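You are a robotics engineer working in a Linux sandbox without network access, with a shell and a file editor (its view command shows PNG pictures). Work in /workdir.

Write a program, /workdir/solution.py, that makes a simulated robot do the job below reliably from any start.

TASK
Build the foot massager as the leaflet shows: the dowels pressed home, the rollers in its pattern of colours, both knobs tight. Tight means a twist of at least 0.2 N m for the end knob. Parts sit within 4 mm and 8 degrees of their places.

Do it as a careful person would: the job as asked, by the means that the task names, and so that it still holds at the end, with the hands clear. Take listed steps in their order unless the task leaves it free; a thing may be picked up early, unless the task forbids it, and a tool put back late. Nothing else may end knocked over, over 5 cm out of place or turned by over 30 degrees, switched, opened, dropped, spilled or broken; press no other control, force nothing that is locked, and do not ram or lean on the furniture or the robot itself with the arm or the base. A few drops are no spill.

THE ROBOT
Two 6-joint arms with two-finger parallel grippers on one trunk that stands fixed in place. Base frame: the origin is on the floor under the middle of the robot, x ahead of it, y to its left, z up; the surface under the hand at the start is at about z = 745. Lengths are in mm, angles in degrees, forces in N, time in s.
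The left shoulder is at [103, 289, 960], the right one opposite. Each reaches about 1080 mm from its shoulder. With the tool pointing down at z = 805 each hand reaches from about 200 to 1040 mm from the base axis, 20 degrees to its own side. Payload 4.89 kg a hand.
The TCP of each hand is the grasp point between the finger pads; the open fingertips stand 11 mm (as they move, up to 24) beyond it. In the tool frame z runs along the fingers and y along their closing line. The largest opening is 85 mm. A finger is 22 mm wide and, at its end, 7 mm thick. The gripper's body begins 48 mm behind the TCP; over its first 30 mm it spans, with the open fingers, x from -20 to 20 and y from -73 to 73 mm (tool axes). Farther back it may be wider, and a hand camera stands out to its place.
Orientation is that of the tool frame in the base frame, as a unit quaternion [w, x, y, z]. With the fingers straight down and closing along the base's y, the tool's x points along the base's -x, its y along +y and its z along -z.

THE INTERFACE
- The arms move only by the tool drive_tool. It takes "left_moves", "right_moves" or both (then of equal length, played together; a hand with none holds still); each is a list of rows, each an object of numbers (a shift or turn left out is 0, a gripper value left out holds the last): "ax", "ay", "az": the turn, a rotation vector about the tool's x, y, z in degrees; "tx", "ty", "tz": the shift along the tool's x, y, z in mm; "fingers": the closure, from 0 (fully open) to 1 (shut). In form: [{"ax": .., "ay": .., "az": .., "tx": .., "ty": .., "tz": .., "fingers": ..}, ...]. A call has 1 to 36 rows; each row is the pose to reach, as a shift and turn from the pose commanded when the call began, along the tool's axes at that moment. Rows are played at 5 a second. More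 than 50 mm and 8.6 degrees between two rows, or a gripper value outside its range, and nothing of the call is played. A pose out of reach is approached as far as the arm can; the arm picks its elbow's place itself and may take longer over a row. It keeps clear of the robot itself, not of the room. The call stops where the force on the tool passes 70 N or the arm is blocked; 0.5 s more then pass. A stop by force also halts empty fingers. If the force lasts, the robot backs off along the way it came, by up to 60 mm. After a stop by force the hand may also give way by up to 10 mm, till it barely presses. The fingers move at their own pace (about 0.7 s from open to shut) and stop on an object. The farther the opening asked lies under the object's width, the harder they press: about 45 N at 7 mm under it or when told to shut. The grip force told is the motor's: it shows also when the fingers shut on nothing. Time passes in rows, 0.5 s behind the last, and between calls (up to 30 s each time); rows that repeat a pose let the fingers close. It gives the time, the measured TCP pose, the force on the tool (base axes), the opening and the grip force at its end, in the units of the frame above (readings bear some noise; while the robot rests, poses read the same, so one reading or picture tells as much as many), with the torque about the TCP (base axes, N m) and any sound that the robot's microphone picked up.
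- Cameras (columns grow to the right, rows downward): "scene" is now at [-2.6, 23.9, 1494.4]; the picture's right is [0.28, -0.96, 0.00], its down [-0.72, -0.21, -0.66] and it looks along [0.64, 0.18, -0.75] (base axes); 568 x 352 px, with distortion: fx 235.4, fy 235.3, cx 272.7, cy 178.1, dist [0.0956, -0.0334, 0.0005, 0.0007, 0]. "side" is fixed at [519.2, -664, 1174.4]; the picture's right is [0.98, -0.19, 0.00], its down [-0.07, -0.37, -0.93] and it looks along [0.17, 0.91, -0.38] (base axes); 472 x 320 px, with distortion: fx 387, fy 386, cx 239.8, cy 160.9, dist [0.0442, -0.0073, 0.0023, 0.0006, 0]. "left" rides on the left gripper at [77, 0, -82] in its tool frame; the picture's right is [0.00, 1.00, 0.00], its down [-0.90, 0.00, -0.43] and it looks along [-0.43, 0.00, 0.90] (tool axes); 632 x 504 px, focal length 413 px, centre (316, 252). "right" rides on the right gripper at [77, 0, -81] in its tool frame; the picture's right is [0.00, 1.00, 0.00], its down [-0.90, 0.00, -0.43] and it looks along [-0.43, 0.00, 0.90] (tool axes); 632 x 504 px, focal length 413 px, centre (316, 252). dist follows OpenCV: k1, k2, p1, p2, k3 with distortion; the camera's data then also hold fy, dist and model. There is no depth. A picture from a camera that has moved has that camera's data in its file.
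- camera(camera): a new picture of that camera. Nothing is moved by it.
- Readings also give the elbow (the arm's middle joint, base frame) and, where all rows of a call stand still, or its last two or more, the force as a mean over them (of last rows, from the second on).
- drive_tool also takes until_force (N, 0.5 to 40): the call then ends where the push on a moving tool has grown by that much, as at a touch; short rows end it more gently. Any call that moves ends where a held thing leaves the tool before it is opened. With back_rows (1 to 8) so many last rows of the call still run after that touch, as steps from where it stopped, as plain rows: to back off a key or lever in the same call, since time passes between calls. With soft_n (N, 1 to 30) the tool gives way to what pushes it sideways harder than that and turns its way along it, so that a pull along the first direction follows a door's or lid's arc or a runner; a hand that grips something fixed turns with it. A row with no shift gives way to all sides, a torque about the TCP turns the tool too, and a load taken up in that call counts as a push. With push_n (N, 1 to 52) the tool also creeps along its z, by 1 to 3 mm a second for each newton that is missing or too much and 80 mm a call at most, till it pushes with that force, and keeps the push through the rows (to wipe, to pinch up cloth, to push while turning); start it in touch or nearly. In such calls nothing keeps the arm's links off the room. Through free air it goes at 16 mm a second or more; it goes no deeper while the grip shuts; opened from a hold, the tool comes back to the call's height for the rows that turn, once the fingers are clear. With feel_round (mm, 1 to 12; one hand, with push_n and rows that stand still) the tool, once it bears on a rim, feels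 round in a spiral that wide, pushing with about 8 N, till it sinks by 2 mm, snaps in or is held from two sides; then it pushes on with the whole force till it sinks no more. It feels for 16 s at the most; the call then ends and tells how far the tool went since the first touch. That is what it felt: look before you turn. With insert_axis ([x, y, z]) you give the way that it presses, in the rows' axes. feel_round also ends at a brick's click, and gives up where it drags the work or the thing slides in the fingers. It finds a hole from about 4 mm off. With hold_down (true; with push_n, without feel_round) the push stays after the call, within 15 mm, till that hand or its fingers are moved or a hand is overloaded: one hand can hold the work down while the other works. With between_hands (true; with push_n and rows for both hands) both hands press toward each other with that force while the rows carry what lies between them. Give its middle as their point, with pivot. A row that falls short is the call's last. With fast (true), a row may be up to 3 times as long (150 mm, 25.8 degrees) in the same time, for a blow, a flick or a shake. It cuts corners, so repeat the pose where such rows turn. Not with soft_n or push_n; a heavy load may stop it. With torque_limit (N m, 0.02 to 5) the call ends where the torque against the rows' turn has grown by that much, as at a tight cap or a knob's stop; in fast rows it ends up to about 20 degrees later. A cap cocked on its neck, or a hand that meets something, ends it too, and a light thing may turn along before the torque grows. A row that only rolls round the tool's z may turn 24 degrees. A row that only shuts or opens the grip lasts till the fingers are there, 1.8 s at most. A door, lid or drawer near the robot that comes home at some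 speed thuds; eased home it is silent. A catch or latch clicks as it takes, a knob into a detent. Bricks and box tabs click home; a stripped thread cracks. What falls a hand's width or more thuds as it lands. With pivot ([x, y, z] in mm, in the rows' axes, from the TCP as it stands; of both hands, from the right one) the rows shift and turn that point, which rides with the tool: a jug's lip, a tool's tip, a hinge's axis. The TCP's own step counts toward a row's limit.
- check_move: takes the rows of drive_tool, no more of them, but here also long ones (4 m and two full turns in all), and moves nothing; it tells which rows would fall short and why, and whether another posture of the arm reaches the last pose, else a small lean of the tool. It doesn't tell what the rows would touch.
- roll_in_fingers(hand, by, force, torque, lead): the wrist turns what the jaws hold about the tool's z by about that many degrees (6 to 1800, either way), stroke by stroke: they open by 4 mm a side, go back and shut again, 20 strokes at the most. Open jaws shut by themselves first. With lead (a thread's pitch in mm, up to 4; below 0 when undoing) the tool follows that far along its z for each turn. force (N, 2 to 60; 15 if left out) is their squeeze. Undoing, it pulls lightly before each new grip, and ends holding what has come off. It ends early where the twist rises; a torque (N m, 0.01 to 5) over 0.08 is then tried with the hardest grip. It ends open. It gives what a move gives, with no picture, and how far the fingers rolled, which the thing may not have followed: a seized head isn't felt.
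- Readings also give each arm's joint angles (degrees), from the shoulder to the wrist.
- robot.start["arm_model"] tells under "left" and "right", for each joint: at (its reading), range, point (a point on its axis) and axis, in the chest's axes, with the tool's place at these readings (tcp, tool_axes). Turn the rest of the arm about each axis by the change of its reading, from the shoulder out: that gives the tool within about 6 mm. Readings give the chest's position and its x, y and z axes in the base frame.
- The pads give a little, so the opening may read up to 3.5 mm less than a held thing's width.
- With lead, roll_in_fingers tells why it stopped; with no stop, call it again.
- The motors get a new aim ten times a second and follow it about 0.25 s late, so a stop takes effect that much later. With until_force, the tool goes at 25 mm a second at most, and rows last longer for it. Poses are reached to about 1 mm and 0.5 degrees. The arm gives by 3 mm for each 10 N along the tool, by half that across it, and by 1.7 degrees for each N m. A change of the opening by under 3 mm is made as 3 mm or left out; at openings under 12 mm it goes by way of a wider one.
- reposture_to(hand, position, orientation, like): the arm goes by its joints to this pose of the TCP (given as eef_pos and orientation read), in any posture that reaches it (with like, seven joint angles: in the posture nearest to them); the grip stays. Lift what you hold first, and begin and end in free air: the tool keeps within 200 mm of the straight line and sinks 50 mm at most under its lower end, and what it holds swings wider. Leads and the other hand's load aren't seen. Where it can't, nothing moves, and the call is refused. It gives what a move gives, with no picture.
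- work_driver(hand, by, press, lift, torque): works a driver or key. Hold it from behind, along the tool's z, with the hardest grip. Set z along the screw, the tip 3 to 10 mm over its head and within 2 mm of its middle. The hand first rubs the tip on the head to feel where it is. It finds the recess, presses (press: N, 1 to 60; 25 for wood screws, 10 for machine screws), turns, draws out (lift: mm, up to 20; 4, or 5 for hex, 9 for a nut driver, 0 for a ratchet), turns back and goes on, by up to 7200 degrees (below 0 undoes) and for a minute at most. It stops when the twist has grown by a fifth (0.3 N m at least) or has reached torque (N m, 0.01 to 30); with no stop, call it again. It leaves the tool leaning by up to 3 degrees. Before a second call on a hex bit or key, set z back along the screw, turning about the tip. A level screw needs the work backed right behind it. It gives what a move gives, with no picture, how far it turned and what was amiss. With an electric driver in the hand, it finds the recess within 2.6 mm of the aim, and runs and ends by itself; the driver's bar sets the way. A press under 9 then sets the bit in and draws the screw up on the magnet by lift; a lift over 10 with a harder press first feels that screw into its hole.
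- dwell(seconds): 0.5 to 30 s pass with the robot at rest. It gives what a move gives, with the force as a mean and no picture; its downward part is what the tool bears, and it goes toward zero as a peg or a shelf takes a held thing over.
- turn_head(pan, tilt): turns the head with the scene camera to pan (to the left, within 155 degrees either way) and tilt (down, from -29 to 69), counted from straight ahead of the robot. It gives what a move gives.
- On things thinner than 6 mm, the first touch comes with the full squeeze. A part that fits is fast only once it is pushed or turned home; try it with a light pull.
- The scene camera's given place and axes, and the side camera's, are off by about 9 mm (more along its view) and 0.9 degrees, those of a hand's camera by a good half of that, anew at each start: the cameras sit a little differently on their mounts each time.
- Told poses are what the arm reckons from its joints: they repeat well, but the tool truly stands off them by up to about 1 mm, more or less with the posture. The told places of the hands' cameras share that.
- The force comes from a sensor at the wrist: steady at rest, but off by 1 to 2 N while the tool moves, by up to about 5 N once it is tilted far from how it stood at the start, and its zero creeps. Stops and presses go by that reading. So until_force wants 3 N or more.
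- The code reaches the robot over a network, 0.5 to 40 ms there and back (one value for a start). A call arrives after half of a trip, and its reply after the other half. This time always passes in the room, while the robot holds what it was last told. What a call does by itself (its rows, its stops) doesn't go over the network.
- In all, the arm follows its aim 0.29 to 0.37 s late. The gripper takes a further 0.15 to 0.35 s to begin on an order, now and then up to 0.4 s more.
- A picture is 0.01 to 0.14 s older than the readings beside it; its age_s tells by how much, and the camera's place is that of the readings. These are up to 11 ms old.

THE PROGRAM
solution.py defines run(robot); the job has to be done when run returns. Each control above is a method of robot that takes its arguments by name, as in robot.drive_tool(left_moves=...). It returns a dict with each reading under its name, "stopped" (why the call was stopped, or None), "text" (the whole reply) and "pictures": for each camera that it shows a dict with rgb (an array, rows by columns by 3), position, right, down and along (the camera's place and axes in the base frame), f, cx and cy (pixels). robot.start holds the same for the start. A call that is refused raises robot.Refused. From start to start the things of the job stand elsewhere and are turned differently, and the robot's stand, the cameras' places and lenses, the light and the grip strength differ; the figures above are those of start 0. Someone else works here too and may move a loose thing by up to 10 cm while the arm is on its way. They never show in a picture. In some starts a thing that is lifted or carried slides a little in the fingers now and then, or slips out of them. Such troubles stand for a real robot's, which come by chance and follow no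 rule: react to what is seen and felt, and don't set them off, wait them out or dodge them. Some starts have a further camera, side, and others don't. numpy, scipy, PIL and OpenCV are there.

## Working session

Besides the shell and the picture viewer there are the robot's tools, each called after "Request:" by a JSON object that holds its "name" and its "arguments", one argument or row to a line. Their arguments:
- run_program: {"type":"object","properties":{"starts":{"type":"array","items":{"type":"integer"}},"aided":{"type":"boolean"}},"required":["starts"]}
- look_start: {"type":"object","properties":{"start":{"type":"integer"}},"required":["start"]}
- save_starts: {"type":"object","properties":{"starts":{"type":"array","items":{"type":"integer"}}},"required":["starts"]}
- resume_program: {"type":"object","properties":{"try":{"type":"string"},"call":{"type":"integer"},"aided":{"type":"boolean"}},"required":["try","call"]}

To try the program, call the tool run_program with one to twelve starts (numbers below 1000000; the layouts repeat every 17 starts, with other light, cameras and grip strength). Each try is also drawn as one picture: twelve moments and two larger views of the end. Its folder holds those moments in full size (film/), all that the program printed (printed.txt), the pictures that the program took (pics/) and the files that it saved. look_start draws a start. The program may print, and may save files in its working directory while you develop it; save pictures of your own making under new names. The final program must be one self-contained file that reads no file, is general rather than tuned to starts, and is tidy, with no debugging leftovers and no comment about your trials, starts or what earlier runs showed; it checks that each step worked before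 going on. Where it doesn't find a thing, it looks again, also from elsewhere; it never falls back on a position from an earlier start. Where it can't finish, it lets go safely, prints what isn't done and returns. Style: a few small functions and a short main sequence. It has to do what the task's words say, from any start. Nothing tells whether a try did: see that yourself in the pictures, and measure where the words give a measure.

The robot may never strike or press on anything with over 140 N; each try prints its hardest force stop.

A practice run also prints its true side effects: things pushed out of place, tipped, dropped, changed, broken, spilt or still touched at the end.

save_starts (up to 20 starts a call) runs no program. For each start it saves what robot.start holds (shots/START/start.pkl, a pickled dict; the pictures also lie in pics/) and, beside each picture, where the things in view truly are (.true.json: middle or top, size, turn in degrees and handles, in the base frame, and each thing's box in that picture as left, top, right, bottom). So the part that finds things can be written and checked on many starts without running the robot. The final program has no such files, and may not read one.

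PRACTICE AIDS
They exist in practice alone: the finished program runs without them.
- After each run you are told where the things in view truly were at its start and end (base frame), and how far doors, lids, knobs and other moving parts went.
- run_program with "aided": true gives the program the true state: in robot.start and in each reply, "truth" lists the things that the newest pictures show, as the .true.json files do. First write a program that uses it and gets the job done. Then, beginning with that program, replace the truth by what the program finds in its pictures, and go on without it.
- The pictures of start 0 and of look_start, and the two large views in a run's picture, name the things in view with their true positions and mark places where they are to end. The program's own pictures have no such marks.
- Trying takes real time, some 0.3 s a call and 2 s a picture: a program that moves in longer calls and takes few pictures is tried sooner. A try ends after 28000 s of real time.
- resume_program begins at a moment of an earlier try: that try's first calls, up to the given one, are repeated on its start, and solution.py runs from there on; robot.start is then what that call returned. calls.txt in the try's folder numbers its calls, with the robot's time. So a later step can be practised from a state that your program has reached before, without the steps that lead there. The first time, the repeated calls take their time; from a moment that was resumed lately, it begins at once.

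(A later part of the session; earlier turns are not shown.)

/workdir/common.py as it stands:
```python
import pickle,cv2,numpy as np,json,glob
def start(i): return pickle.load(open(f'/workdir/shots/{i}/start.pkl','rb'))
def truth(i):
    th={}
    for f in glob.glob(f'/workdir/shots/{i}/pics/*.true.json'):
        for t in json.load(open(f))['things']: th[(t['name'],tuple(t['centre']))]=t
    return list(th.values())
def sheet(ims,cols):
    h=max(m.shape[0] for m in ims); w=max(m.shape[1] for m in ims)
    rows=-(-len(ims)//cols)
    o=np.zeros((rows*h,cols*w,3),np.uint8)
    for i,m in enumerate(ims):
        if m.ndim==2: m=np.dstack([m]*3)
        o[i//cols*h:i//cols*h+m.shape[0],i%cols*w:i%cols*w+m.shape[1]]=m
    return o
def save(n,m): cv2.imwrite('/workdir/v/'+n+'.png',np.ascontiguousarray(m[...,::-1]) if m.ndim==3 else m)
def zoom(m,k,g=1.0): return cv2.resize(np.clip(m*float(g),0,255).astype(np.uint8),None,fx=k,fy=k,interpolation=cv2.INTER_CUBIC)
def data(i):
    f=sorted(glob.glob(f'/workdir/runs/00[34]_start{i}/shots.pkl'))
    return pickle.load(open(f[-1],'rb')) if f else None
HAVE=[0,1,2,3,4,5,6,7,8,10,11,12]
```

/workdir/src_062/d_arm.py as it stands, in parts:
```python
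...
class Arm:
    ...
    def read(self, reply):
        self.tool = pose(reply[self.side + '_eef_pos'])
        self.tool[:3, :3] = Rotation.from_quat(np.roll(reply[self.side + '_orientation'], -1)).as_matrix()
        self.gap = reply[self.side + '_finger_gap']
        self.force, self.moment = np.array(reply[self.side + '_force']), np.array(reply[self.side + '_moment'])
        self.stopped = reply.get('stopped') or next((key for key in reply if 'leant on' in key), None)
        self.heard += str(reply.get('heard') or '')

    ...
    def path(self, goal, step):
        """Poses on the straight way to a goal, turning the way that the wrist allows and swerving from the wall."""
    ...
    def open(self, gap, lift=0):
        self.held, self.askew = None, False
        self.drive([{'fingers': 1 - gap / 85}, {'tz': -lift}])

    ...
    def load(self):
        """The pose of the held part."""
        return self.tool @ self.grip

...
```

View /workdir/runs/062_start327/film.png

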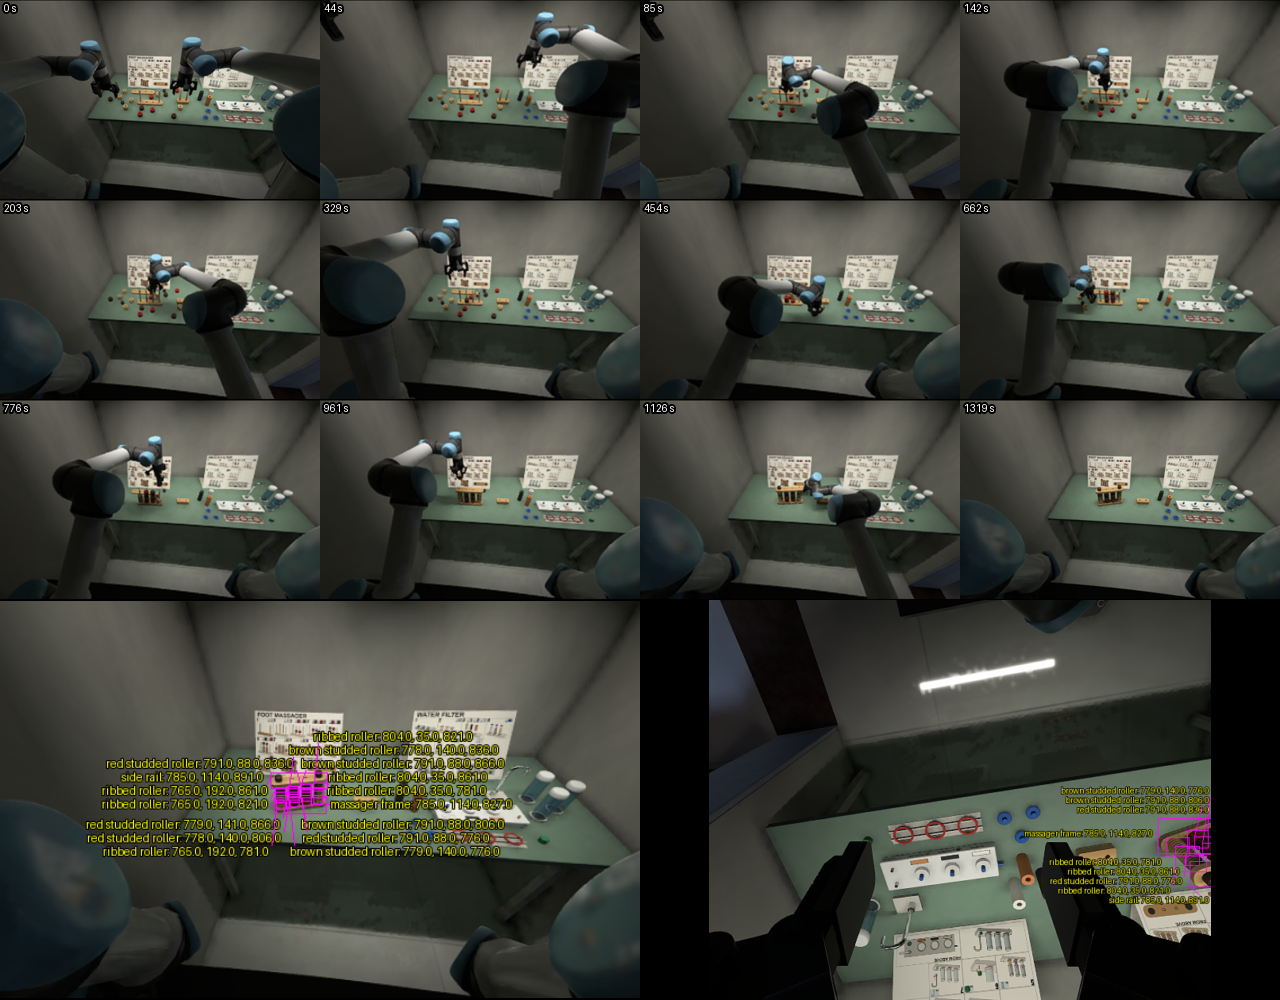

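```bash
cd /workdir; sed -n 1080,1437p solution.py
```

```text
    ways = [(best_take(bench, arm, hold, tilt).cost + 2 * (hold.span - hold.width) + abs(hold.grip_along)
             + 8 * bench.holds_tried.count((arm, tilt)), hold, arm, tilt)
            for part in parts for hold in part.holds() for arm in bench.arms for tilt in TILTS + (42, 50)]
    cost, hold, arm, tilt = cheapest(ways)
    spots = [(best_take(bench, arm, spot.regarded(hold.turn, hold.grip_along), tilt), spot)
             for spot in free_spots(bench, hold) if np.isfinite(cost)]
    cost, tool = cheapest((way.cost + best_take(bench, user, spot, user_tilt).cost + spot.apart(hold) / 50, way.tool)
                          for way, spot in spots)
    bench.sought = hold.place
    if np.isinf(cost) or hold.kind == 'dowel' and not hold.fallen:
        raise Setback(f'no {hold.kind} part could be reached')
    bench.holds_tried.append((arm, tilt))
    pick(bench, arm, hold, best_take(bench, arm, hold, tilt).tool)
    put_down(bench, arm, tool)
    bench.sought = None
    return bench.parts[-1]


def take(bench, parts, uses):
    """Takes one of some parts by a hold (arm, tilt) whose use costs little, if need be by way of a free spot."""
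    uses = {hold: cost + 5 * (hold[0] is not bench.working) + 8 * bench.holds_tried.count(hold)
            for hold, cost in uses.items() if np.isfinite(cost)}
    if not uses:
        raise Setback('the frame was out of reach')
    cost, part, arm, tilt = cheapest(
        (best_take(bench, arm, part, tilt).cost + use + part.apart(bench.frame) / 25, part, arm, tilt)
        for part in parts for (arm, tilt), use in uses.items())
    if np.isinf(cost) or part.leans:
        arm, tilt = min(uses, key=uses.get)
        part = relay(bench, parts, arm, tilt)
    bench.holds_tried.append((arm, tilt))
    pick(bench, arm, part, best_take(bench, arm, part, tilt).tool)
    return arm


def stand_up(bench, part, step):
    """Turns a fallen part a quarter turn back: the hand takes it tilted one way and is then tilted the other.

    The part is stood on the table for a fresh hold, but a dowel stays in the hand.
    """
    stays = part.kind == 'dowel'
    arm = take(bench, [part], {(arm, 50): best_put(bench, arm, step, -40).cost if stays else 0 for arm in bench.arms})
    arm.held, arm.tilt = Part(part.kind, arm.held.pose, part.fallen - 1), arm.tilt - 90
    quarter_turn = toppled(part.kind, part.fallen) @ inverse(toppled(part.kind, arm.held.fallen))
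    arm.grip = arm.first_grip = arm.grip @ quarter_turn
    if not stays:
        put_aside(bench, arm)


def put_aside(bench, arm):
    """Puts the held part on a free spot near where it was."""
    ways = [(best_take(bench, arm, spot, arm.tilt), spot) for spot in free_spots(bench, arm.held)]
    cost, tool = cheapest((way.cost + spot.apart(arm.held) / 50, way.tool) for way, spot in ways)
    if np.isinf(cost):
        raise Setback('there was no free spot on the table')
    put_down(bench, arm, tool)


def fetch(bench, step):
    """Gets an upright part for a step into a hand that can fit it. One that has fallen onto the frame comes first."""
    for arm in bench.arms:
        if arm.held and arm.held.fallen:
            put_aside(bench, arm)
    while not (holders := [arm for arm in bench.arms if arm.held]):
        parts = [part for part in bench.parts if part.kind == step.kind]
        if not parts:
            raise Setback(f'no {step.kind} part was found')
        parts = [part for part in parts if bench.frame.distance_to(part.place) < 15] or parts
        if upright := [part for part in parts if not part.fallen]:
            take(bench, upright, {(arm, tilt): best_put(bench, arm, step, tilt).cost
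                                  for arm, tilt in product(bench.arms, TILTS)})
        else:
            stand_up(bench, max(parts, key=lambda part: part.share), step)
    return holders[0]


def aim(bench, arm, step, tool):
    """Looks at the frame and the held part together; returns the pose at which to let the part go."""
    yaw, tilt = yaw_and_tilt(tool)
    goal = inverse(bench.frame.pose) @ tool @ grip_on(step, tilt)
    spots = [(50, 75), (-50, 75), (-50, -75), (50, -75)] if step.kind == 'rail' else [step.place[:2]]
    views = []
    for spot in carry(bench.frame.pose, [(x, y, ENTRY[step.kind][0]) for x, y in spots]):
        tools = [viewpoint(spot + ahead * heading(yaw), yaw, tilt, height)
                 for height in (CLEAR, arm.safe_height()) for ahead in (0, 20, -20)]
        costs = bench.costs(arm, tools, arm.spheres(), bench.posts())
        views.append(Choice(costs.min(), tools[costs.argmin()]))
    pictures = []
    for view in [view for view in views if np.isfinite(view.cost)] or views[:1]:
        arm.travel(view.tool)
        pictures.append(arm.look())
    if not bench.measure_frame(pictures, pegs=RODS if step.kind == 'rail' else DOWELS + RODS):
        raise Setback('the frame was no longer in its place')
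    return bench.frame.pose @ goal


def gauge(bench, arm, hole):
    """Touches the frame beside a hole with the held dowel. That tells better than a picture how far it has slid."""
    arm.grip = arm.first_grip
    spots = [pose(aside * bench.frame.pose[:3, 1]) @ hole for aside in (15, -15)]
    spot = spots[bench.costs(arm, spots @ inverse(arm.grip), hand_spheres(arm.gap), bench.posts()).argmin()]
    arm.travel(raised(spot, 30) @ inverse(arm.grip))
    if not arm.bring(raised(spot, -18), step=2, until_force=FEEL['dowel'].forces[0]):
        raise Setback('the dowel did not meet the frame')
    slid = arm.load()[2, 3] - spot[2, 3]
    arm.grip = inverse(arm.tool) @ raised(arm.load(), -slid)
    arm.bring(raised(spot, 10))
    arm.look()


def feel_in(arm, goal, entry, entered):
    """Lowers the held part from its entry height toward a pose. Where it does not enter, it is lifted clear again."""
    hover, feel = raised(goal, entry + 4 - goal[2, 3]), FEEL[arm.held.kind]
    arm.line_up(hover)
    weight = arm.force[2]
    for force in feel.forces:
        touched = arm.bring(raised(goal, -3), step=feel.speed, until_force=force)
        if not touched or arm.load()[2, 3] > (entry + entered) / 2:
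            break
    if arm.load()[2, 3] < entered:
        return True
    arm.look()
    arm.bring(hover)
    jammed = arm.force[2] < weight - 5
    if jammed:
        arm.bring(goal, step=feel.speed, until_force=20)
    return jammed


def nudges(kind):
    """The changes of a part's pose to try, the likeliest first. The rail has to meet two rods, so it is also turned."""
    feel, turns = FEEL[kind], (0, .7, -.7) if kind == 'rail' else (0,)
    return [pose(feel.spacing * spot, UP * turn) for turn in turns for spot in HONEYCOMB[:feel.places]]


def set_on(bench, arm, step):
    """Lowers the held part into its hole or onto its pegs, feeling for the way in."""
    put = best_put(bench, bench.use(arm), step, arm.tilt)
    if np.isinf(put.cost):
        put_back(bench, arm)
        raise Setback('the frame was out of reach')
    goal = aim(bench, arm, step, put.tool)
    entry, entered = (bench.frame.place[2] + height for height in ENTRY[step.kind])
    if step.kind == 'dowel':
        gauge(bench, arm, raised(goal, entry - goal[2, 3]))
    else:
        arm.travel(raised(goal, entry + 15 - goal[2, 3]) @ inverse(arm.grip))
    if not any(feel_in(arm, goal @ nudge, entry, entered) for nudge in nudges(step.kind)):
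        if step.kind in ('red', 'brown', 'rail'):
            put_back(bench, arm)
            straighten(bench, STEPS[:2])
        raise Setback(f'a {step.kind} part would not go on')
    if step.kind == 'knob':
        start_thread(arm)
    arm.open(step.width + 14)
    arm.rise(arm.safe_height())


def upright_hold(bench, step):
    """The arm that best reaches a fitted part from straight above, and its tool pose there."""
    ways = [(best_put(bench, arm, step, 0), arm) for arm in bench.arms]
    way, arm = min(ways, key=lambda way: way[0].cost + 5 * (way[1] is not bench.working))
    if np.isinf(way.cost):
        raise Setback(f'the {step.kind} was out of reach')
    return bench.use(arm), way.tool


def fit_on_frame(bench, step, picture):
    """The pose of a step's part on the frame, and what share of it is seen. A dowel may lean, a knob stand high."""
    expected, level = bench.on_frame(step).pose, BASE_TOP if step.kind == 'dowel' else step.place[2] + step.height
    views = [(bench.seen_from_above(picture, bench.frame.pose, bench.fitted, level), step.on_frame)]
    if step.kind == 'dowel':
        found, share = max((locate(views, expected @ pose(turn=5 * lean), (1, 1, 2, 2, 2, 0), (12, 6, 2))
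                            for lean in HONEYCOMB[:19]), key=share_of)
        return found, share - .1                        # the best of many guesses flatters
    if step.kind == 'knob':
        return locate(views, expected, (1, 1, 4, 0, 0, 0), (12, 6, 2))
    return locate(views, expected, (1, 1, 1, 0, 0, 0), (4, 2))


def inspect(bench, step):
    """How far the top of a step's part is off its place, or None if it is not there. In doubt, it looks again."""
    top = UP * step.height
    for turn in 0, 60, -120:
        views = (bench.view(arm, bench.on_frame(step).place + top, yaw_and_tilt(arm.tool)[0] + turn, CLEAR)
                 for arm in sorted(bench.arms, key=lambda arm: arm is not bench.working))
        picture = next(filter(None, views), None)
        if not picture or not bench.measure_frame([picture], [step]) and not bench.measure_frame([picture]):
            raise Setback('the frame was not seen in its place')
        found, share = fit_on_frame(bench, step, picture)
        if share > .52:
            return carry(found - bench.on_frame(step).pose, top)
        if share < .36:
            break
    return None


def on_dowel(bench, dowel):
    """The arm and the tool pose at which shut fingertips stand on a dowel that is home."""
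    arm, tool = upright_hold(bench, Part('dowel', raised(dowel.pose, 28)))
    return arm, pose(carry(bench.frame.pose, [*dowel.place[:2], DOWEL_TOP + fingertip(0)]) - place_of(tool)) @ tool


def either_way_round(bench, arm, tool):
    """A pose for a pinch from above, or the same turned half round if that suits the arm better."""
    tools = [tool, tool @ pose(turn=UP * 180)]
    return tools[bench.costs(arm, tools, hand_spheres(34)).argmin()]


def set_upright(bench, dowel, lean):
    """Takes a dowel that leans in the mouth of its hole by its top, across the lean, and sets it in."""
    arm, tool = on_dowel(bench, dowel)
    tool = raised(either_way_round(bench, arm, tool_pose(place_of(tool), azimuth(lean), 0)), -10)
    arm.travel(raised(pose(lean) @ tool, 30), 34)
    if not arm.move(pose(lean) @ tool, until_force=6):
        arm.shut()
        arm.move(tool, step=4, until_force=15)
        arm.move(raised(tool, -8), step=1.5, until_force=15)
        arm.open(34)
    arm.rise(arm.safe_height())


def press_home(bench, dowel):
    """Presses a dowel down with the shut fingertips, a little harder each time and without drifting aside."""
    arm, tool = on_dowel(bench, dowel)
    arm.travel(raised(tool, 20), 0)
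    arm.move(raised(tool, -5), step=3, until_force=5)
    for _ in range(14):
        proud = arm.tool[2, 3] - tool[2, 3]
        if arm.force[2] > 48 or proud < -4:
            break
        arm.move(raised(tool, proud - 2.5))
    arm.move(raised(tool, 20))
    if proud < -4 or proud > 2.3 and not any('snap' in hand.heard for hand in bench.arms):
        raise Setback('a dowel did not go home')


def straighten(bench, dowels):
    """Dowels have play in their holes. A pinch at the top from two sides sets each upright, in line with the rods."""
    arm, _ = on_dowel(bench, dowels[0])
    pictures = [bench.view(arm, bench.frame.place + UP * SHOULDER, yaw_of(bench.frame.pose) - 90 + turn, CLEAR)
                for turn in (-60, 0, 60)]
    if not bench.measure_frame([*filter(None, pictures)], pegs=RODS):
        raise Setback('the frame was not seen in its place')
    for dowel in dowels:
        arm, tool = on_dowel(bench, dowel)
        for pinch in tool, either_way_round(bench, arm, tool @ pose(turn=UP * 90)):
            arm.travel(raised(pinch, 15), 34)
            if not arm.move(raised(pinch, -9), until_force=6):
                arm.shut()
                arm.open(34)
        arm.rise(arm.safe_height())


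def twist(arm, by, rate, **options):
    rows = math.ceil(abs(by) / rate)
    arm.drive([{'az': by * (n + 1) / rows} for n in range(rows)], **options)
    return bool(arm.stopped)


def start_thread(arm):
    twist(arm, 160 - arm.posture(arm.tool)[2], 15, push_n=4, torque_limit=.12)


def regrip(arm, tool, roll):
    """Opens, rolls the wrist back to an angle and grips the knob again, no lower than a tool pose."""
    place = [*tool[:2, 3], max(arm.tool[2, 3], tool[2, 3])]
    arm.open(40, lift=5)
    twist(arm, roll - arm.posture(arm.tool)[2], 24)
    arm.move(tool_pose(place, yaw_and_tilt(arm.tool)[0], 0))
    arm.shut()
    if abs(arm.gap - KINDS['knob'].width) > 3:
        raise Setback('the fingers missed a knob')


def tighten(bench, step):
    """Screws a knob down stroke by stroke. Pressing on it keeps the frame from turning along."""
    arm, tool = upright_hold(bench, step)
    arm.travel(raised(tool, 30), 40)
    arm.move(raised(tool, 6), until_force=5)
    tight = False
    for _ in range(12):
        regrip(arm, tool, -160)
        if twist(arm, 320, 9, push_n=10, torque_limit=.15):
            regrip(arm, tool, 0)
            arm.drive([{}] * 6, push_n=16)
            if tight := twist(arm, 28, .8, push_n=16, torque_limit=.38) or arm.moment[2] > .32:
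                break
    arm.open(42, lift=5)
    arm.rise(arm.safe_height())
    offset = inspect(bench, step)
    if not tight or offset is None or offset[2] > 5:
        raise Setback('a knob did not come down tight')


def clear_hands(bench):
    """Puts down what is held askew, loosens empty fingers from whatever they are round, and lifts both hands."""
    for arm in bench.arms:
        if arm.askew:
            put_aside(bench, arm)
        if not arm.held and arm.gap < 75:
            arm.open(min(arm.gap + 12, 85))
        arm.rise(arm.safe_height())


def fit_part(bench, step, again):
    """Sets the part of a step on the frame, unless an earlier attempt has left it there, and makes it fast."""
    if step.kind == 'rail' and not again:
        straighten(bench, STEPS[:2])
    if not again or any(arm.held for arm in bench.arms) or (offset := inspect(bench, step)) is None:
        set_on(bench, fetch(bench, step), step)
        if (offset := inspect(bench, step)) is None:
            raise Setback(f'a {step.kind} part did not stay in its place')
    if step.kind == 'dowel':
        if np.linalg.norm(offset[:2]) > 7:
            set_upright(bench, step, offset)
        press_home(bench, step)
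        straighten(bench, [step])
    if step.kind == 'knob':
        tighten(bench, step)


def do_step(bench, step):
    """Does a step and tells whether it worked. After a setback it takes stock of the table and tries again."""
    bench.holds_tried, bench.sought = [], None
    for arm in bench.arms:
        arm.heard = ''
    for attempt in range(10):
        try:
            if attempt:
                clear_hands(bench)
            if attempt or not bench.frame:
                bench.survey(step.kind)
            fit_part(bench, step, again=attempt > 0)
            bench.fitted.append(step)
            return True
        except (Setback, bench.robot.Refused) as setback:
            print('Setback:', setback)
    return False


def leave(bench):
    """Puts back what is still held and takes the hands away."""
    for arm in bench.arms:
        with suppress(Setback, bench.robot.Refused):
            if arm.held:
                put_down(bench, arm, arm.held.pose @ inverse(arm.grip))
            clear_hands(bench)
            bench.park(arm)


def run(robot):
    bench = Bench(robot)
    for step in STEPS:
        if not do_step(bench, step):
            print('Not done:', ', '.join(step.kind for step in STEPS[len(bench.fitted):]))
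            break
    leave(bench)
```

```bash
cd /workdir; ls runs/062_start327/pics | grep png | tail -30 | tr '\n' ' '; cat pv.py; sed -n 440,662p runs/062_start327/calls.txt | cut -c1-150 | awk 'NR%1==0' | head -120
```

```text
436_left.png 439_left.png 446_left.png 455_left.png 458_left.png 464_left.png 476_left.png 479_left.png 485_left.png 495_left.png 498_left.png 504_left.png 512_left.png 514_left.png 516_left.png 518_left.png 547_left.png 553_left.png 555_left.png 557_left.png 566_left.png 569_left.png 576_left.png 585_left.png 635_left.png 639_right.png 653_left.png 659_left.png 668_left.png 718_left.png # pv.py RUN n..: pictures of a run folder by file number
from common import *
import sys
ims=[]
for n in sys.argv[2:]:
    f=glob.glob(f'runs/{sys.argv[1]}/pics/{int(n):03d}_*.png')[0]
    c=zoom(cv2.imread(f)[...,::-1],.67,1.5); cv2.putText(c,n,(2,14),0,.5,(255,255,0)); ims.append(c)
save('a',sheet(ims,3))
440 822.3 s drive_tool
441 823.9 s drive_tool
442 825.7 s drive_tool
443 825.7 s camera
444 828.7 s drive_tool
445 830.2 s drive_tool
446 830.3 s camera
447 834.9 s drive_tool
448 837.3 s drive_tool
449 838.6 s drive_tool
450 840.5 s drive_tool
451 842.1 s drive_tool
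452 842.1 s camera
453 843.8 s drive_tool
454 844.9 s drive_tool
455 846.0 s drive_tool
456 850.8 s drive_tool
457 852.9 s drive_tool
458 854.4 s drive_tool
459 856.3 s drive_tool
460 856.3 s camera
461 858.0 s drive_tool
462 858.0 s camera
463 860.6 s drive_tool
464 860.6 s camera
465 863.4 s drive_tool
466 863.4 s camera
467 866.7 s drive_tool
468 868.0 s drive_tool
469 870.0 s drive_tool
470 871.7 s drive_tool
471 873.4 s drive_tool
472 874.7 s drive_tool
473 878.1 s drive_tool
474 879.4 s drive_tool
475 881.3 s drive_tool
476 883.0 s drive_tool
477 884.8 s drive_tool
478 886.1 s drive_tool
479 889.4 s drive_tool
480 890.8 s drive_tool
481 892.7 s drive_tool
482 894.6 s drive_tool
483 896.3 s drive_tool
484 897.7 s drive_tool
485 901.0 s drive_tool
486 902.3 s drive_tool
487 904.2 s drive_tool
488 906.0 s drive_tool
489 907.5 s drive_tool
490 908.8 s drive_tool
491 910.8 s drive_tool
492 912.5 s drive_tool
493 912.6 s camera
494 917.1 s drive_tool
495 918.9 s drive_tool
496 920.2 s drive_tool
497 922.1 s drive_tool
498 924.3 s drive_tool
499 924.3 s camera
500 926.0 s drive_tool
501 926.1 s camera
502 928.4 s drive_tool
503 928.4 s camera
504 930.2 s drive_tool
505 931.3 s drive_tool
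506 932.5 s drive_tool
507 937.8 s drive_tool
508 939.1 s drive_tool
509 941.1 s drive_tool
510 942.4 s drive_tool
511 944.2 s drive_tool
512 944.3 s camera
513 947.9 s drive_tool
514 949.6 s drive_tool
515 949.7 s camera
516 954.2 s drive_tool
517 956.0 s drive_tool
518 957.3 s drive_tool
519 959.2 s drive_tool
520 961.3 s drive_tool
521 961.4 s camera
522 962.8 s drive_tool
523 963.9 s drive_tool
524 965.1 s drive_tool
525 966.7 s drive_tool
526 970.5 s drive_tool
527 972.5 s drive_tool
528 973.8 s drive_tool
529 975.8 s drive_tool
530 975.9 s camera
531 981.1 s drive_tool
532 982.2 s drive_tool
533 984.1 s drive_tool
534 985.2 s drive_tool
535 987.4 s drive_tool
536 988.5 s drive_tool
537 990.2 s drive_tool
538 998.2 s drive_tool
539 1000.1 s drive_tool
540 1003.6 s drive_tool
541 1004.8 s drive_tool
542 1006.5 s drive_tool
543 1015.2 s drive_tool
544 1017.2 s drive_tool
545 1020.7 s drive_tool
546 1021.8 s drive_tool
547 1023.6 s drive_tool
548 1031.9 s drive_tool
549 1033.8 s drive_tool
550 1037.4 s drive_tool
551 1038.5 s drive_tool
552 1040.2 s drive_tool
553 1048.2 s drive_tool
554 1050.1 s drive_tool
555 1053.6 s drive_tool
556 1054.8 s drive_tool
557 1056.5 s drive_tool
558 1064.4 s drive_tool
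559 1066.4 s drive_tool
```

```bash
cd /workdir; python3 - <<'E'
import glob,json,os
fs=sorted(glob.glob('runs/062_start327/pics/*.png'))
print(len(fs)); print(' '.join(os.path.basename(f)[:-4].replace('_left','l').replace('_right','r').replace('_scene','s') for f in fs[-45:]))
E
python3 pv.py 062_start327 504 512 516 518 547 553 555 557 566 569 576 718
```

```text
104
333r 337l 344l 353l 358r 364r 376r 382l 389l 397l 400l 407l 418l 421l 428l 436l 439l 446l 455l 458l 464l 476l 479l 485l 495l 498l 504l 512l 514l 516l 518l 547l 553l 555l 557l 566l 569l 576l 585l 635l 639r 653l 659l 668l 718l
```

View /workdir/v/a.png

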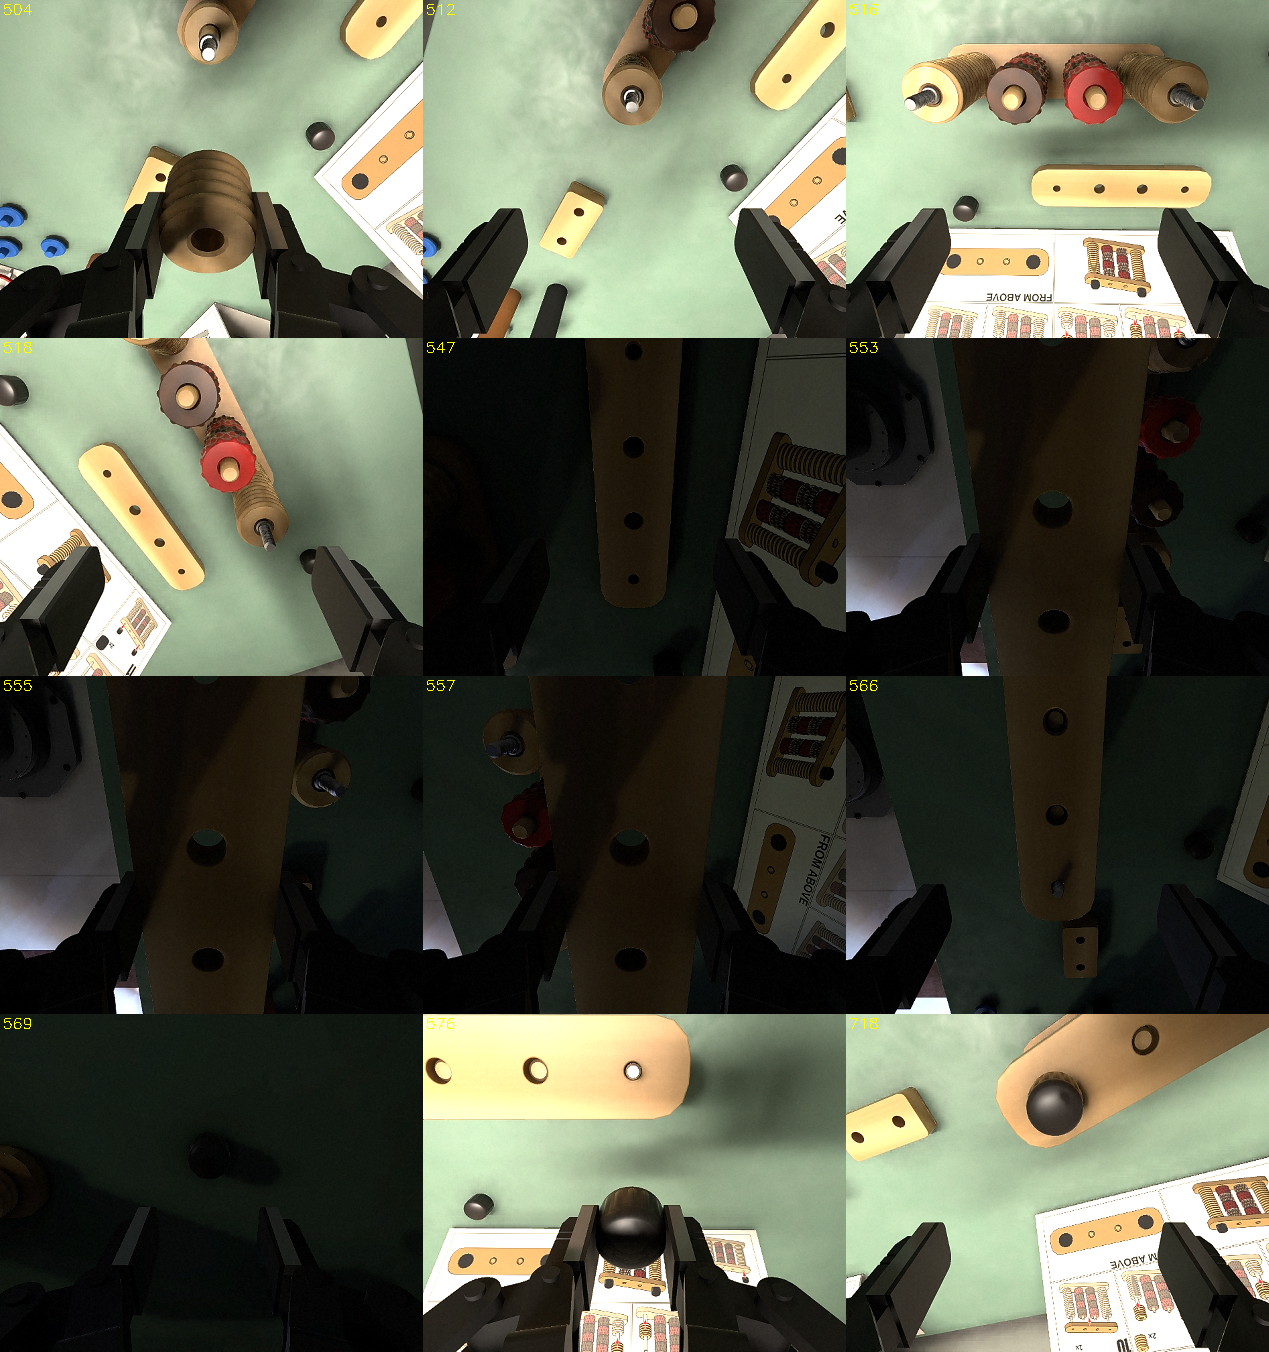

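```bash
cd /workdir; python3 pv.py 062_start327 585 635 639 653 659 668; sed -n 560,662p runs/062_start327/calls.txt | awk '{printf "%s:%s%s ", $1,$2,($4=="camera"?"C":"")}'; echo; python3 - <<'E'
import json,glob,math
for n in (576,585,635,639,653,659,668,718):
    f=glob.glob(f'runs/062_start327/pics/{n}_*.json')
    if f:
        d=json.load(open(f[0])); print(n,d.get('position'),d.get('right'))
E
```

```text
560:1069.9 561:1071.0 562:1072.8 563:1080.7 564:1082.6 565:1086.2 566:1087.3 567:1089.0 568:1091.7 569:1093.2 570:1094.7 571:1095.8 572:1097.4 573:1099.3 574:1100.5 575:1102.0 576:1103.4 577:1105.4 578:1105.4C 579:1113.5 580:1120.0 581:1121.7 582:1121.7C 583:1126.5 584:1129.5 585:1130.9 586:1132.8 587:1135.1 588:1137.1 589:1139.7 590:1141.2 591:1143.3 592:1147.9 593:1153.0 594:1154.7 595:1154.8C 596:1159.3 597:1161.1 598:1162.4 599:1164.3 600:1166.3 601:1166.3C 602:1167.6 603:1168.7 604:1169.8 605:1171.5 606:1174.4 607:1176.1 608:1177.4 609:1179.5 610:1179.5C 611:1184.7 612:1185.9 613:1187.7 614:1188.9 615:1191.0 616:1192.1 617:1193.9 618:1201.8 619:1203.7 620:1207.3 621:1208.4 622:1210.1 623:1218.0 624:1220.0 625:1223.5 626:1224.7 627:1226.4 628:1234.7 629:1236.7 630:1240.2 631:1241.3 632:1243.0 633:1251.0 634:1252.9 635:1256.5 636:1257.6 637:1259.3 638:1267.3 639:1269.8 640:1273.8 641:1274.9 642:1276.6 643:1284.5 644:1286.5 645:1290.0 646:1291.2 647:1292.7 648:1295.6 649:1297.1 650:1298.5 651:1299.6 652:1301.3 653:1303.2 654:1304.3 655:1305.9 656:1307.2 657:1309.0 658:1309.1C 659:1310.8 660:1315.9 661:1317.4 662:1318.5 
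576 [761.9, 192.9, 1066.0] [-0.0004, 1.0, 0.0012]
585 [815.3, 201.1, 1065.7] [0.2191, -0.9757, -0.0034]
635 [748.2, 198.1, 1066.3] [0.125, 0.9921, 0.0011]
639 [853.6, -66.4, 884.8] [-0.4987, 0.8668, 0.0009]
653 [638.8, -63.8, 944.5] [0.4986, 0.8668, -0.0]
659 [751.1, 56.3, 1066.6] [0.3915, 0.9202, -0.0004]
668 [839.5, 36.0, 1065.5] [0.0365, -0.9993, 0.0008]
718 [756.1, 49.7, 1056.8] [0.307, 0.9517, -0.0021]
```

View /workdir/v/a.png

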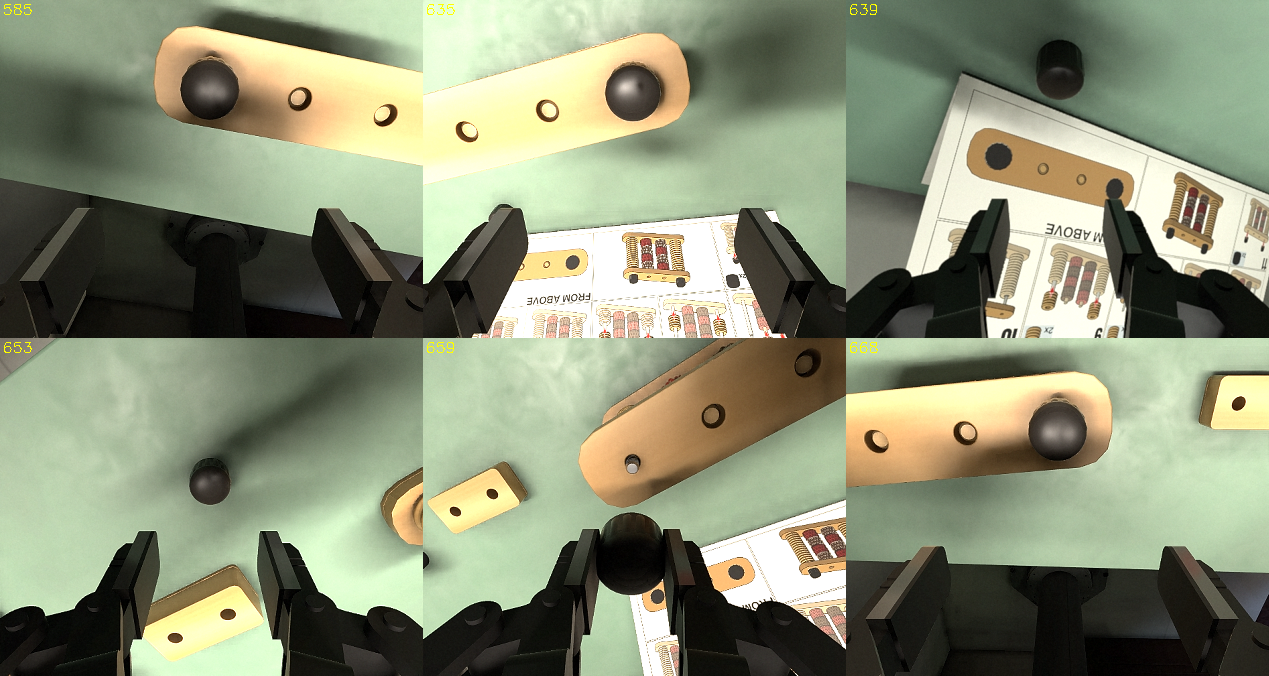

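```bash
cd /workdir; python3 - <<'E'
import glob,re
import numpy as np
out=[]
for f in sorted(glob.glob('runs/0[4-6]*/log.txt')):
    t=open(f).read()
    if 'STEP rail' not in t: continue
    t=t[t.index('STEP rail'):]
    ys=[]
    for m in re.finditer(r'frame ([\d.]+) \[([^\]]*)\]',t):
        v=[float(x) for x in m.group(2).split()]
        if float(m.group(1))>.5: ys.append(v[3])
    out.append((round(sum(ys),1),f.split('/')[1],[y for y in ys if abs(y)>1.5]))
for o in sorted(out,key=lambda o:-abs(o[0]))[:14]: print(o)
print(len(out), np.percentile([abs(o[0]) for o in out],[50,75,90]))
E
sed -n 310,370p runs/061_start318/log.txt | cut -c1-160
```

```text
(9.1, '054_start225', [7.5])
(4.4, '054_start221', [1.6, 2.3])
(-3.6, '056_start232', [-2.5])
(-3.0, '059_start311', [-2.7])
(2.8, '048_start207', [2.3])
(-2.7, '054_start223', [-2.4])
(2.4, '047_start104', [1.7])
(2.3, '049_start218', [2.5])
(-2.3, '061_start321', [])
(-2.1, '049_start237', [-1.7])
(2.1, '056_start240', [2.3])
(-1.9, '056_start234', [2.2])
(-1.8, '048_start209', [])
(-1.3, '054_start222', [])
47 [0.8  1.85 2.74]
  turn 162 [703.3 208.7 934.1] 160 [-0.8  0.6  3.6] [0.04 0.11 0.04] 28.4 False
  frame 0.67 [-1.4 -4.9 -0.   1.7] truth None
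  on 0.91 [-0.29  0.58  8.56]
  turn -156 [705.  208.5 937.4] -160 [ 0.4 -0.2 -1. ] [ 0.03  0.09 -0.02] 40.4 False
  turn 320 [705.5 208.8 932.2] 160 [0.8 2.1 9.4] [-0.02  0.24  0.02] 28.8 False
  turn -320 [704.8 207.8 932.2] -160 [ 0.6  0.4 -0.9] [-0.06  0.11 -0.02] 40.4 False
  turn 320 [704.1 208.2 930.7] 160 [-1.7  1.2  9.9] [-0.05  0.17  0.03] 28.8 False
  turn -320 [704.1 208.3 931. ] -160 [ 0.3 -0.1 -0.7] [ 0.01  0.07 -0.01] 39.6 False
  turn 320 [704.4 208.2 930.1] 160 [-2.3  0.3  9.9] [0.06 0.2  0.02] 28.8 False
  turn -320 [704.5 207.9 929.6] -160 [ 0.2 -0.4 -0.3] [ 0.04  0.06 -0.01] 40.4 False
  turn 320 [704.8 208.1 929.8] 160 [-0.5  0.6  9.4] [0.03 0.15 0.01] 28.8 False
  turn -320 [704.1 208.1 929.4] -160 [ 0.6 -0.2 -0.8] [0.02 0.12 0.  ] 40.4 False
  turn 320 [704.6 208.  929.3] 160 [-1.1  1.1  9.9] [-0.03  0.21  0.02] 28.8 False
  turn -320 [704.6 208.  929.2] -160 [ 0.5 -0.2 -0.5] [ 0.02  0.1  -0.01] 39.6 False
  turn 320 [704.  208.  928.1] 160 [-2.  -2.   9.6] [0.08 0.27 0.03] 28.4 False
  turn -320 [704.5 208.4 927.4] -160 [ 0.4 -0.3 -0.7] [ 0.04  0.09 -0.02] 40.4 False
   ! 709 1356 drive_tool None stopped in row 11 (left hand): the torque grew by the amount asked; the commanded pose is now the measured one
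  turn 320 [704.8 208.7 928.5] -80 [-0.4  0.   0.2] [ 0.02  0.05 -0.18] 28.8 True
  turn 81 [704.6 208.8 933.7] 0 [ 0.1  0.3 -1.1] [-0.05  0.04 -0.01] 40.4 False
   ! 715 1368 drive_tool None stopped in row 11 (left hand): the torque grew by the amount asked; the commanded pose is now the measured one
  turn 28 [705.2 207.8 928.4] 8 [0.8 0.9 0.1] [ 0.11  0.14 -0.24] 28.4 True
  frame 0.78 [-0.4  0.2 -0.8 -0.7] truth None
  on 0.99 [-1.    0.43  2.29]
STEP knob [-81.   0. 154.] call 719 t 1372.3
 cost inf
 relay 0 28.0 0.0 5.6181386150278385 5.149586365797617
 pick knob 0 [861.25 406.32 745.  ] left [60. -7.]
  seen 0.94 [0.77 0.39 0.  ]
  gap 28.8 [-0.4 -0.6 -0.8 -0.2  0.3 -0. ]
  down knob [854.7 340.6 745.   -0.1   0.5  -0. ] [0.1 0.1 0.6]
 pick knob 0 [854.7  340.56 745.  ] left [-0. -0.]
  seen 0.99 [-0.18 -0.33  0.  ]
  gap 28.8 [-0.2 -0.5 -0.8 -0.1  0.1  0.1]
  grip knob 1.0 [-1.   0.   2.5 -0.   0.2 -0. ]
  frame 1.0 [ 0.3  0.1  0.6 -0. ] truth None
 put [-19.  -0.] at [737.25  49.43 898.84]
  try True [-0.2 -0.5 10.2 -0.   0.3  0.3] z 164.0 [ 0.9  0.  -0.2]
  turn 160 [738.6  48.5 934.9] 160 [ 0.7 -0.3  2.9] [0.04 0.18 0.03] 28.8 False
  frame 0.65 [-1.6 -1.1 -0.  -0.1] truth None
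  on 0.88 [0.53 0.57 8.34]
  turn -160 [738.4  47.7 938.2] -160 [ 0.6 -0.1 -0.7] [ 0.    0.11 -0.02] 40.0 False
  turn 320 [738.9  48.4 932. ] 160 [-1.3  1.1  8.8] [0.04 0.21 0.01] 28.8 False
  turn -320 [738.5  48.3 932.1] -161 [ 0.3  0.1 -0.5] [-0.02  0.09 -0.01] 40.4 False
  turn 320 [738.6  48.3 930.8] 160 [-1.   1.   9.1] [0.04 0.21 0.01] 28.8 False
  turn -320 [738.4  48.1 930.5] -160 [ 0.2 -0.5 -0.3] [ 0.07  0.08 -0.02] 40.4 False
  turn 320 [739.4  48.  929.4] 160 [-1.1  1.5  7.8] [-0.2   0.    0.03] 28.8 False
  turn -320 [739.2  48.1 929.5] -160 [ 0.7 -0.2 -0.8] [ 0.03  0.14 -0.01] 39.6 False
  turn 320 [738.4  47.9 927.5] 160 [0.1 2.  9.2] [-0.02  0.26  0.01] 28.8 False
  turn -320 [738.4  47.7 927.2] -160 [ 0.9  0.1 -0.2] [-0.02  0.16 -0.02] 40.4 False
  turn 320 [738.6  47.8 926.4] 160 [-0.1  1.6  9.4] [-0.21  0.2   0.02] 28.8 False
  turn -320 [738.1  48.1 926. ] -160 [ 0.7 -0.6  0. ] [ 0.07  0.13 -0.01] 40.4 False
  turn 320 [739.   47.7 926.1] 160 [-1.6  0.1 10.1] [0.36 0.32 0.  ] 28.8 False
  turn -320 [738.8  48.1 925.2] -160 [ 0.7  0.  -0.4] [ 0.01  0.13 -0.02] 40.8 False
   ! 787 1536 drive_tool None stopped in row 11 (left hand): the torque grew by the amount asked; the commanded pose is now the measured one
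  turn 320 [739.3  48.1 927.1] -78 [0.8 0.8 1.1] [-0.05  0.22 -0.2 ] 28.4 True
  turn 79 [739.   48.  932.1] 0 [ 0.6  0.3 -0.5] [-0.05  0.13 -0.02] 40.4 False
   ! 793 1549 drive_tool None stopped in row 15 (left hand): the torque grew by the amount asked; the commanded pose is now the measured one
  turn 28 [739.3  47.9 926.9] 10 [ 1.9  0.1 -0.7] [ 0.18  0.03 -0.31] 28.8 True
  frame 0.86 [-0.5  0.1 -0.1 -0. ] truth None
  on 0.95 [0.24 0.63 1.91]
```

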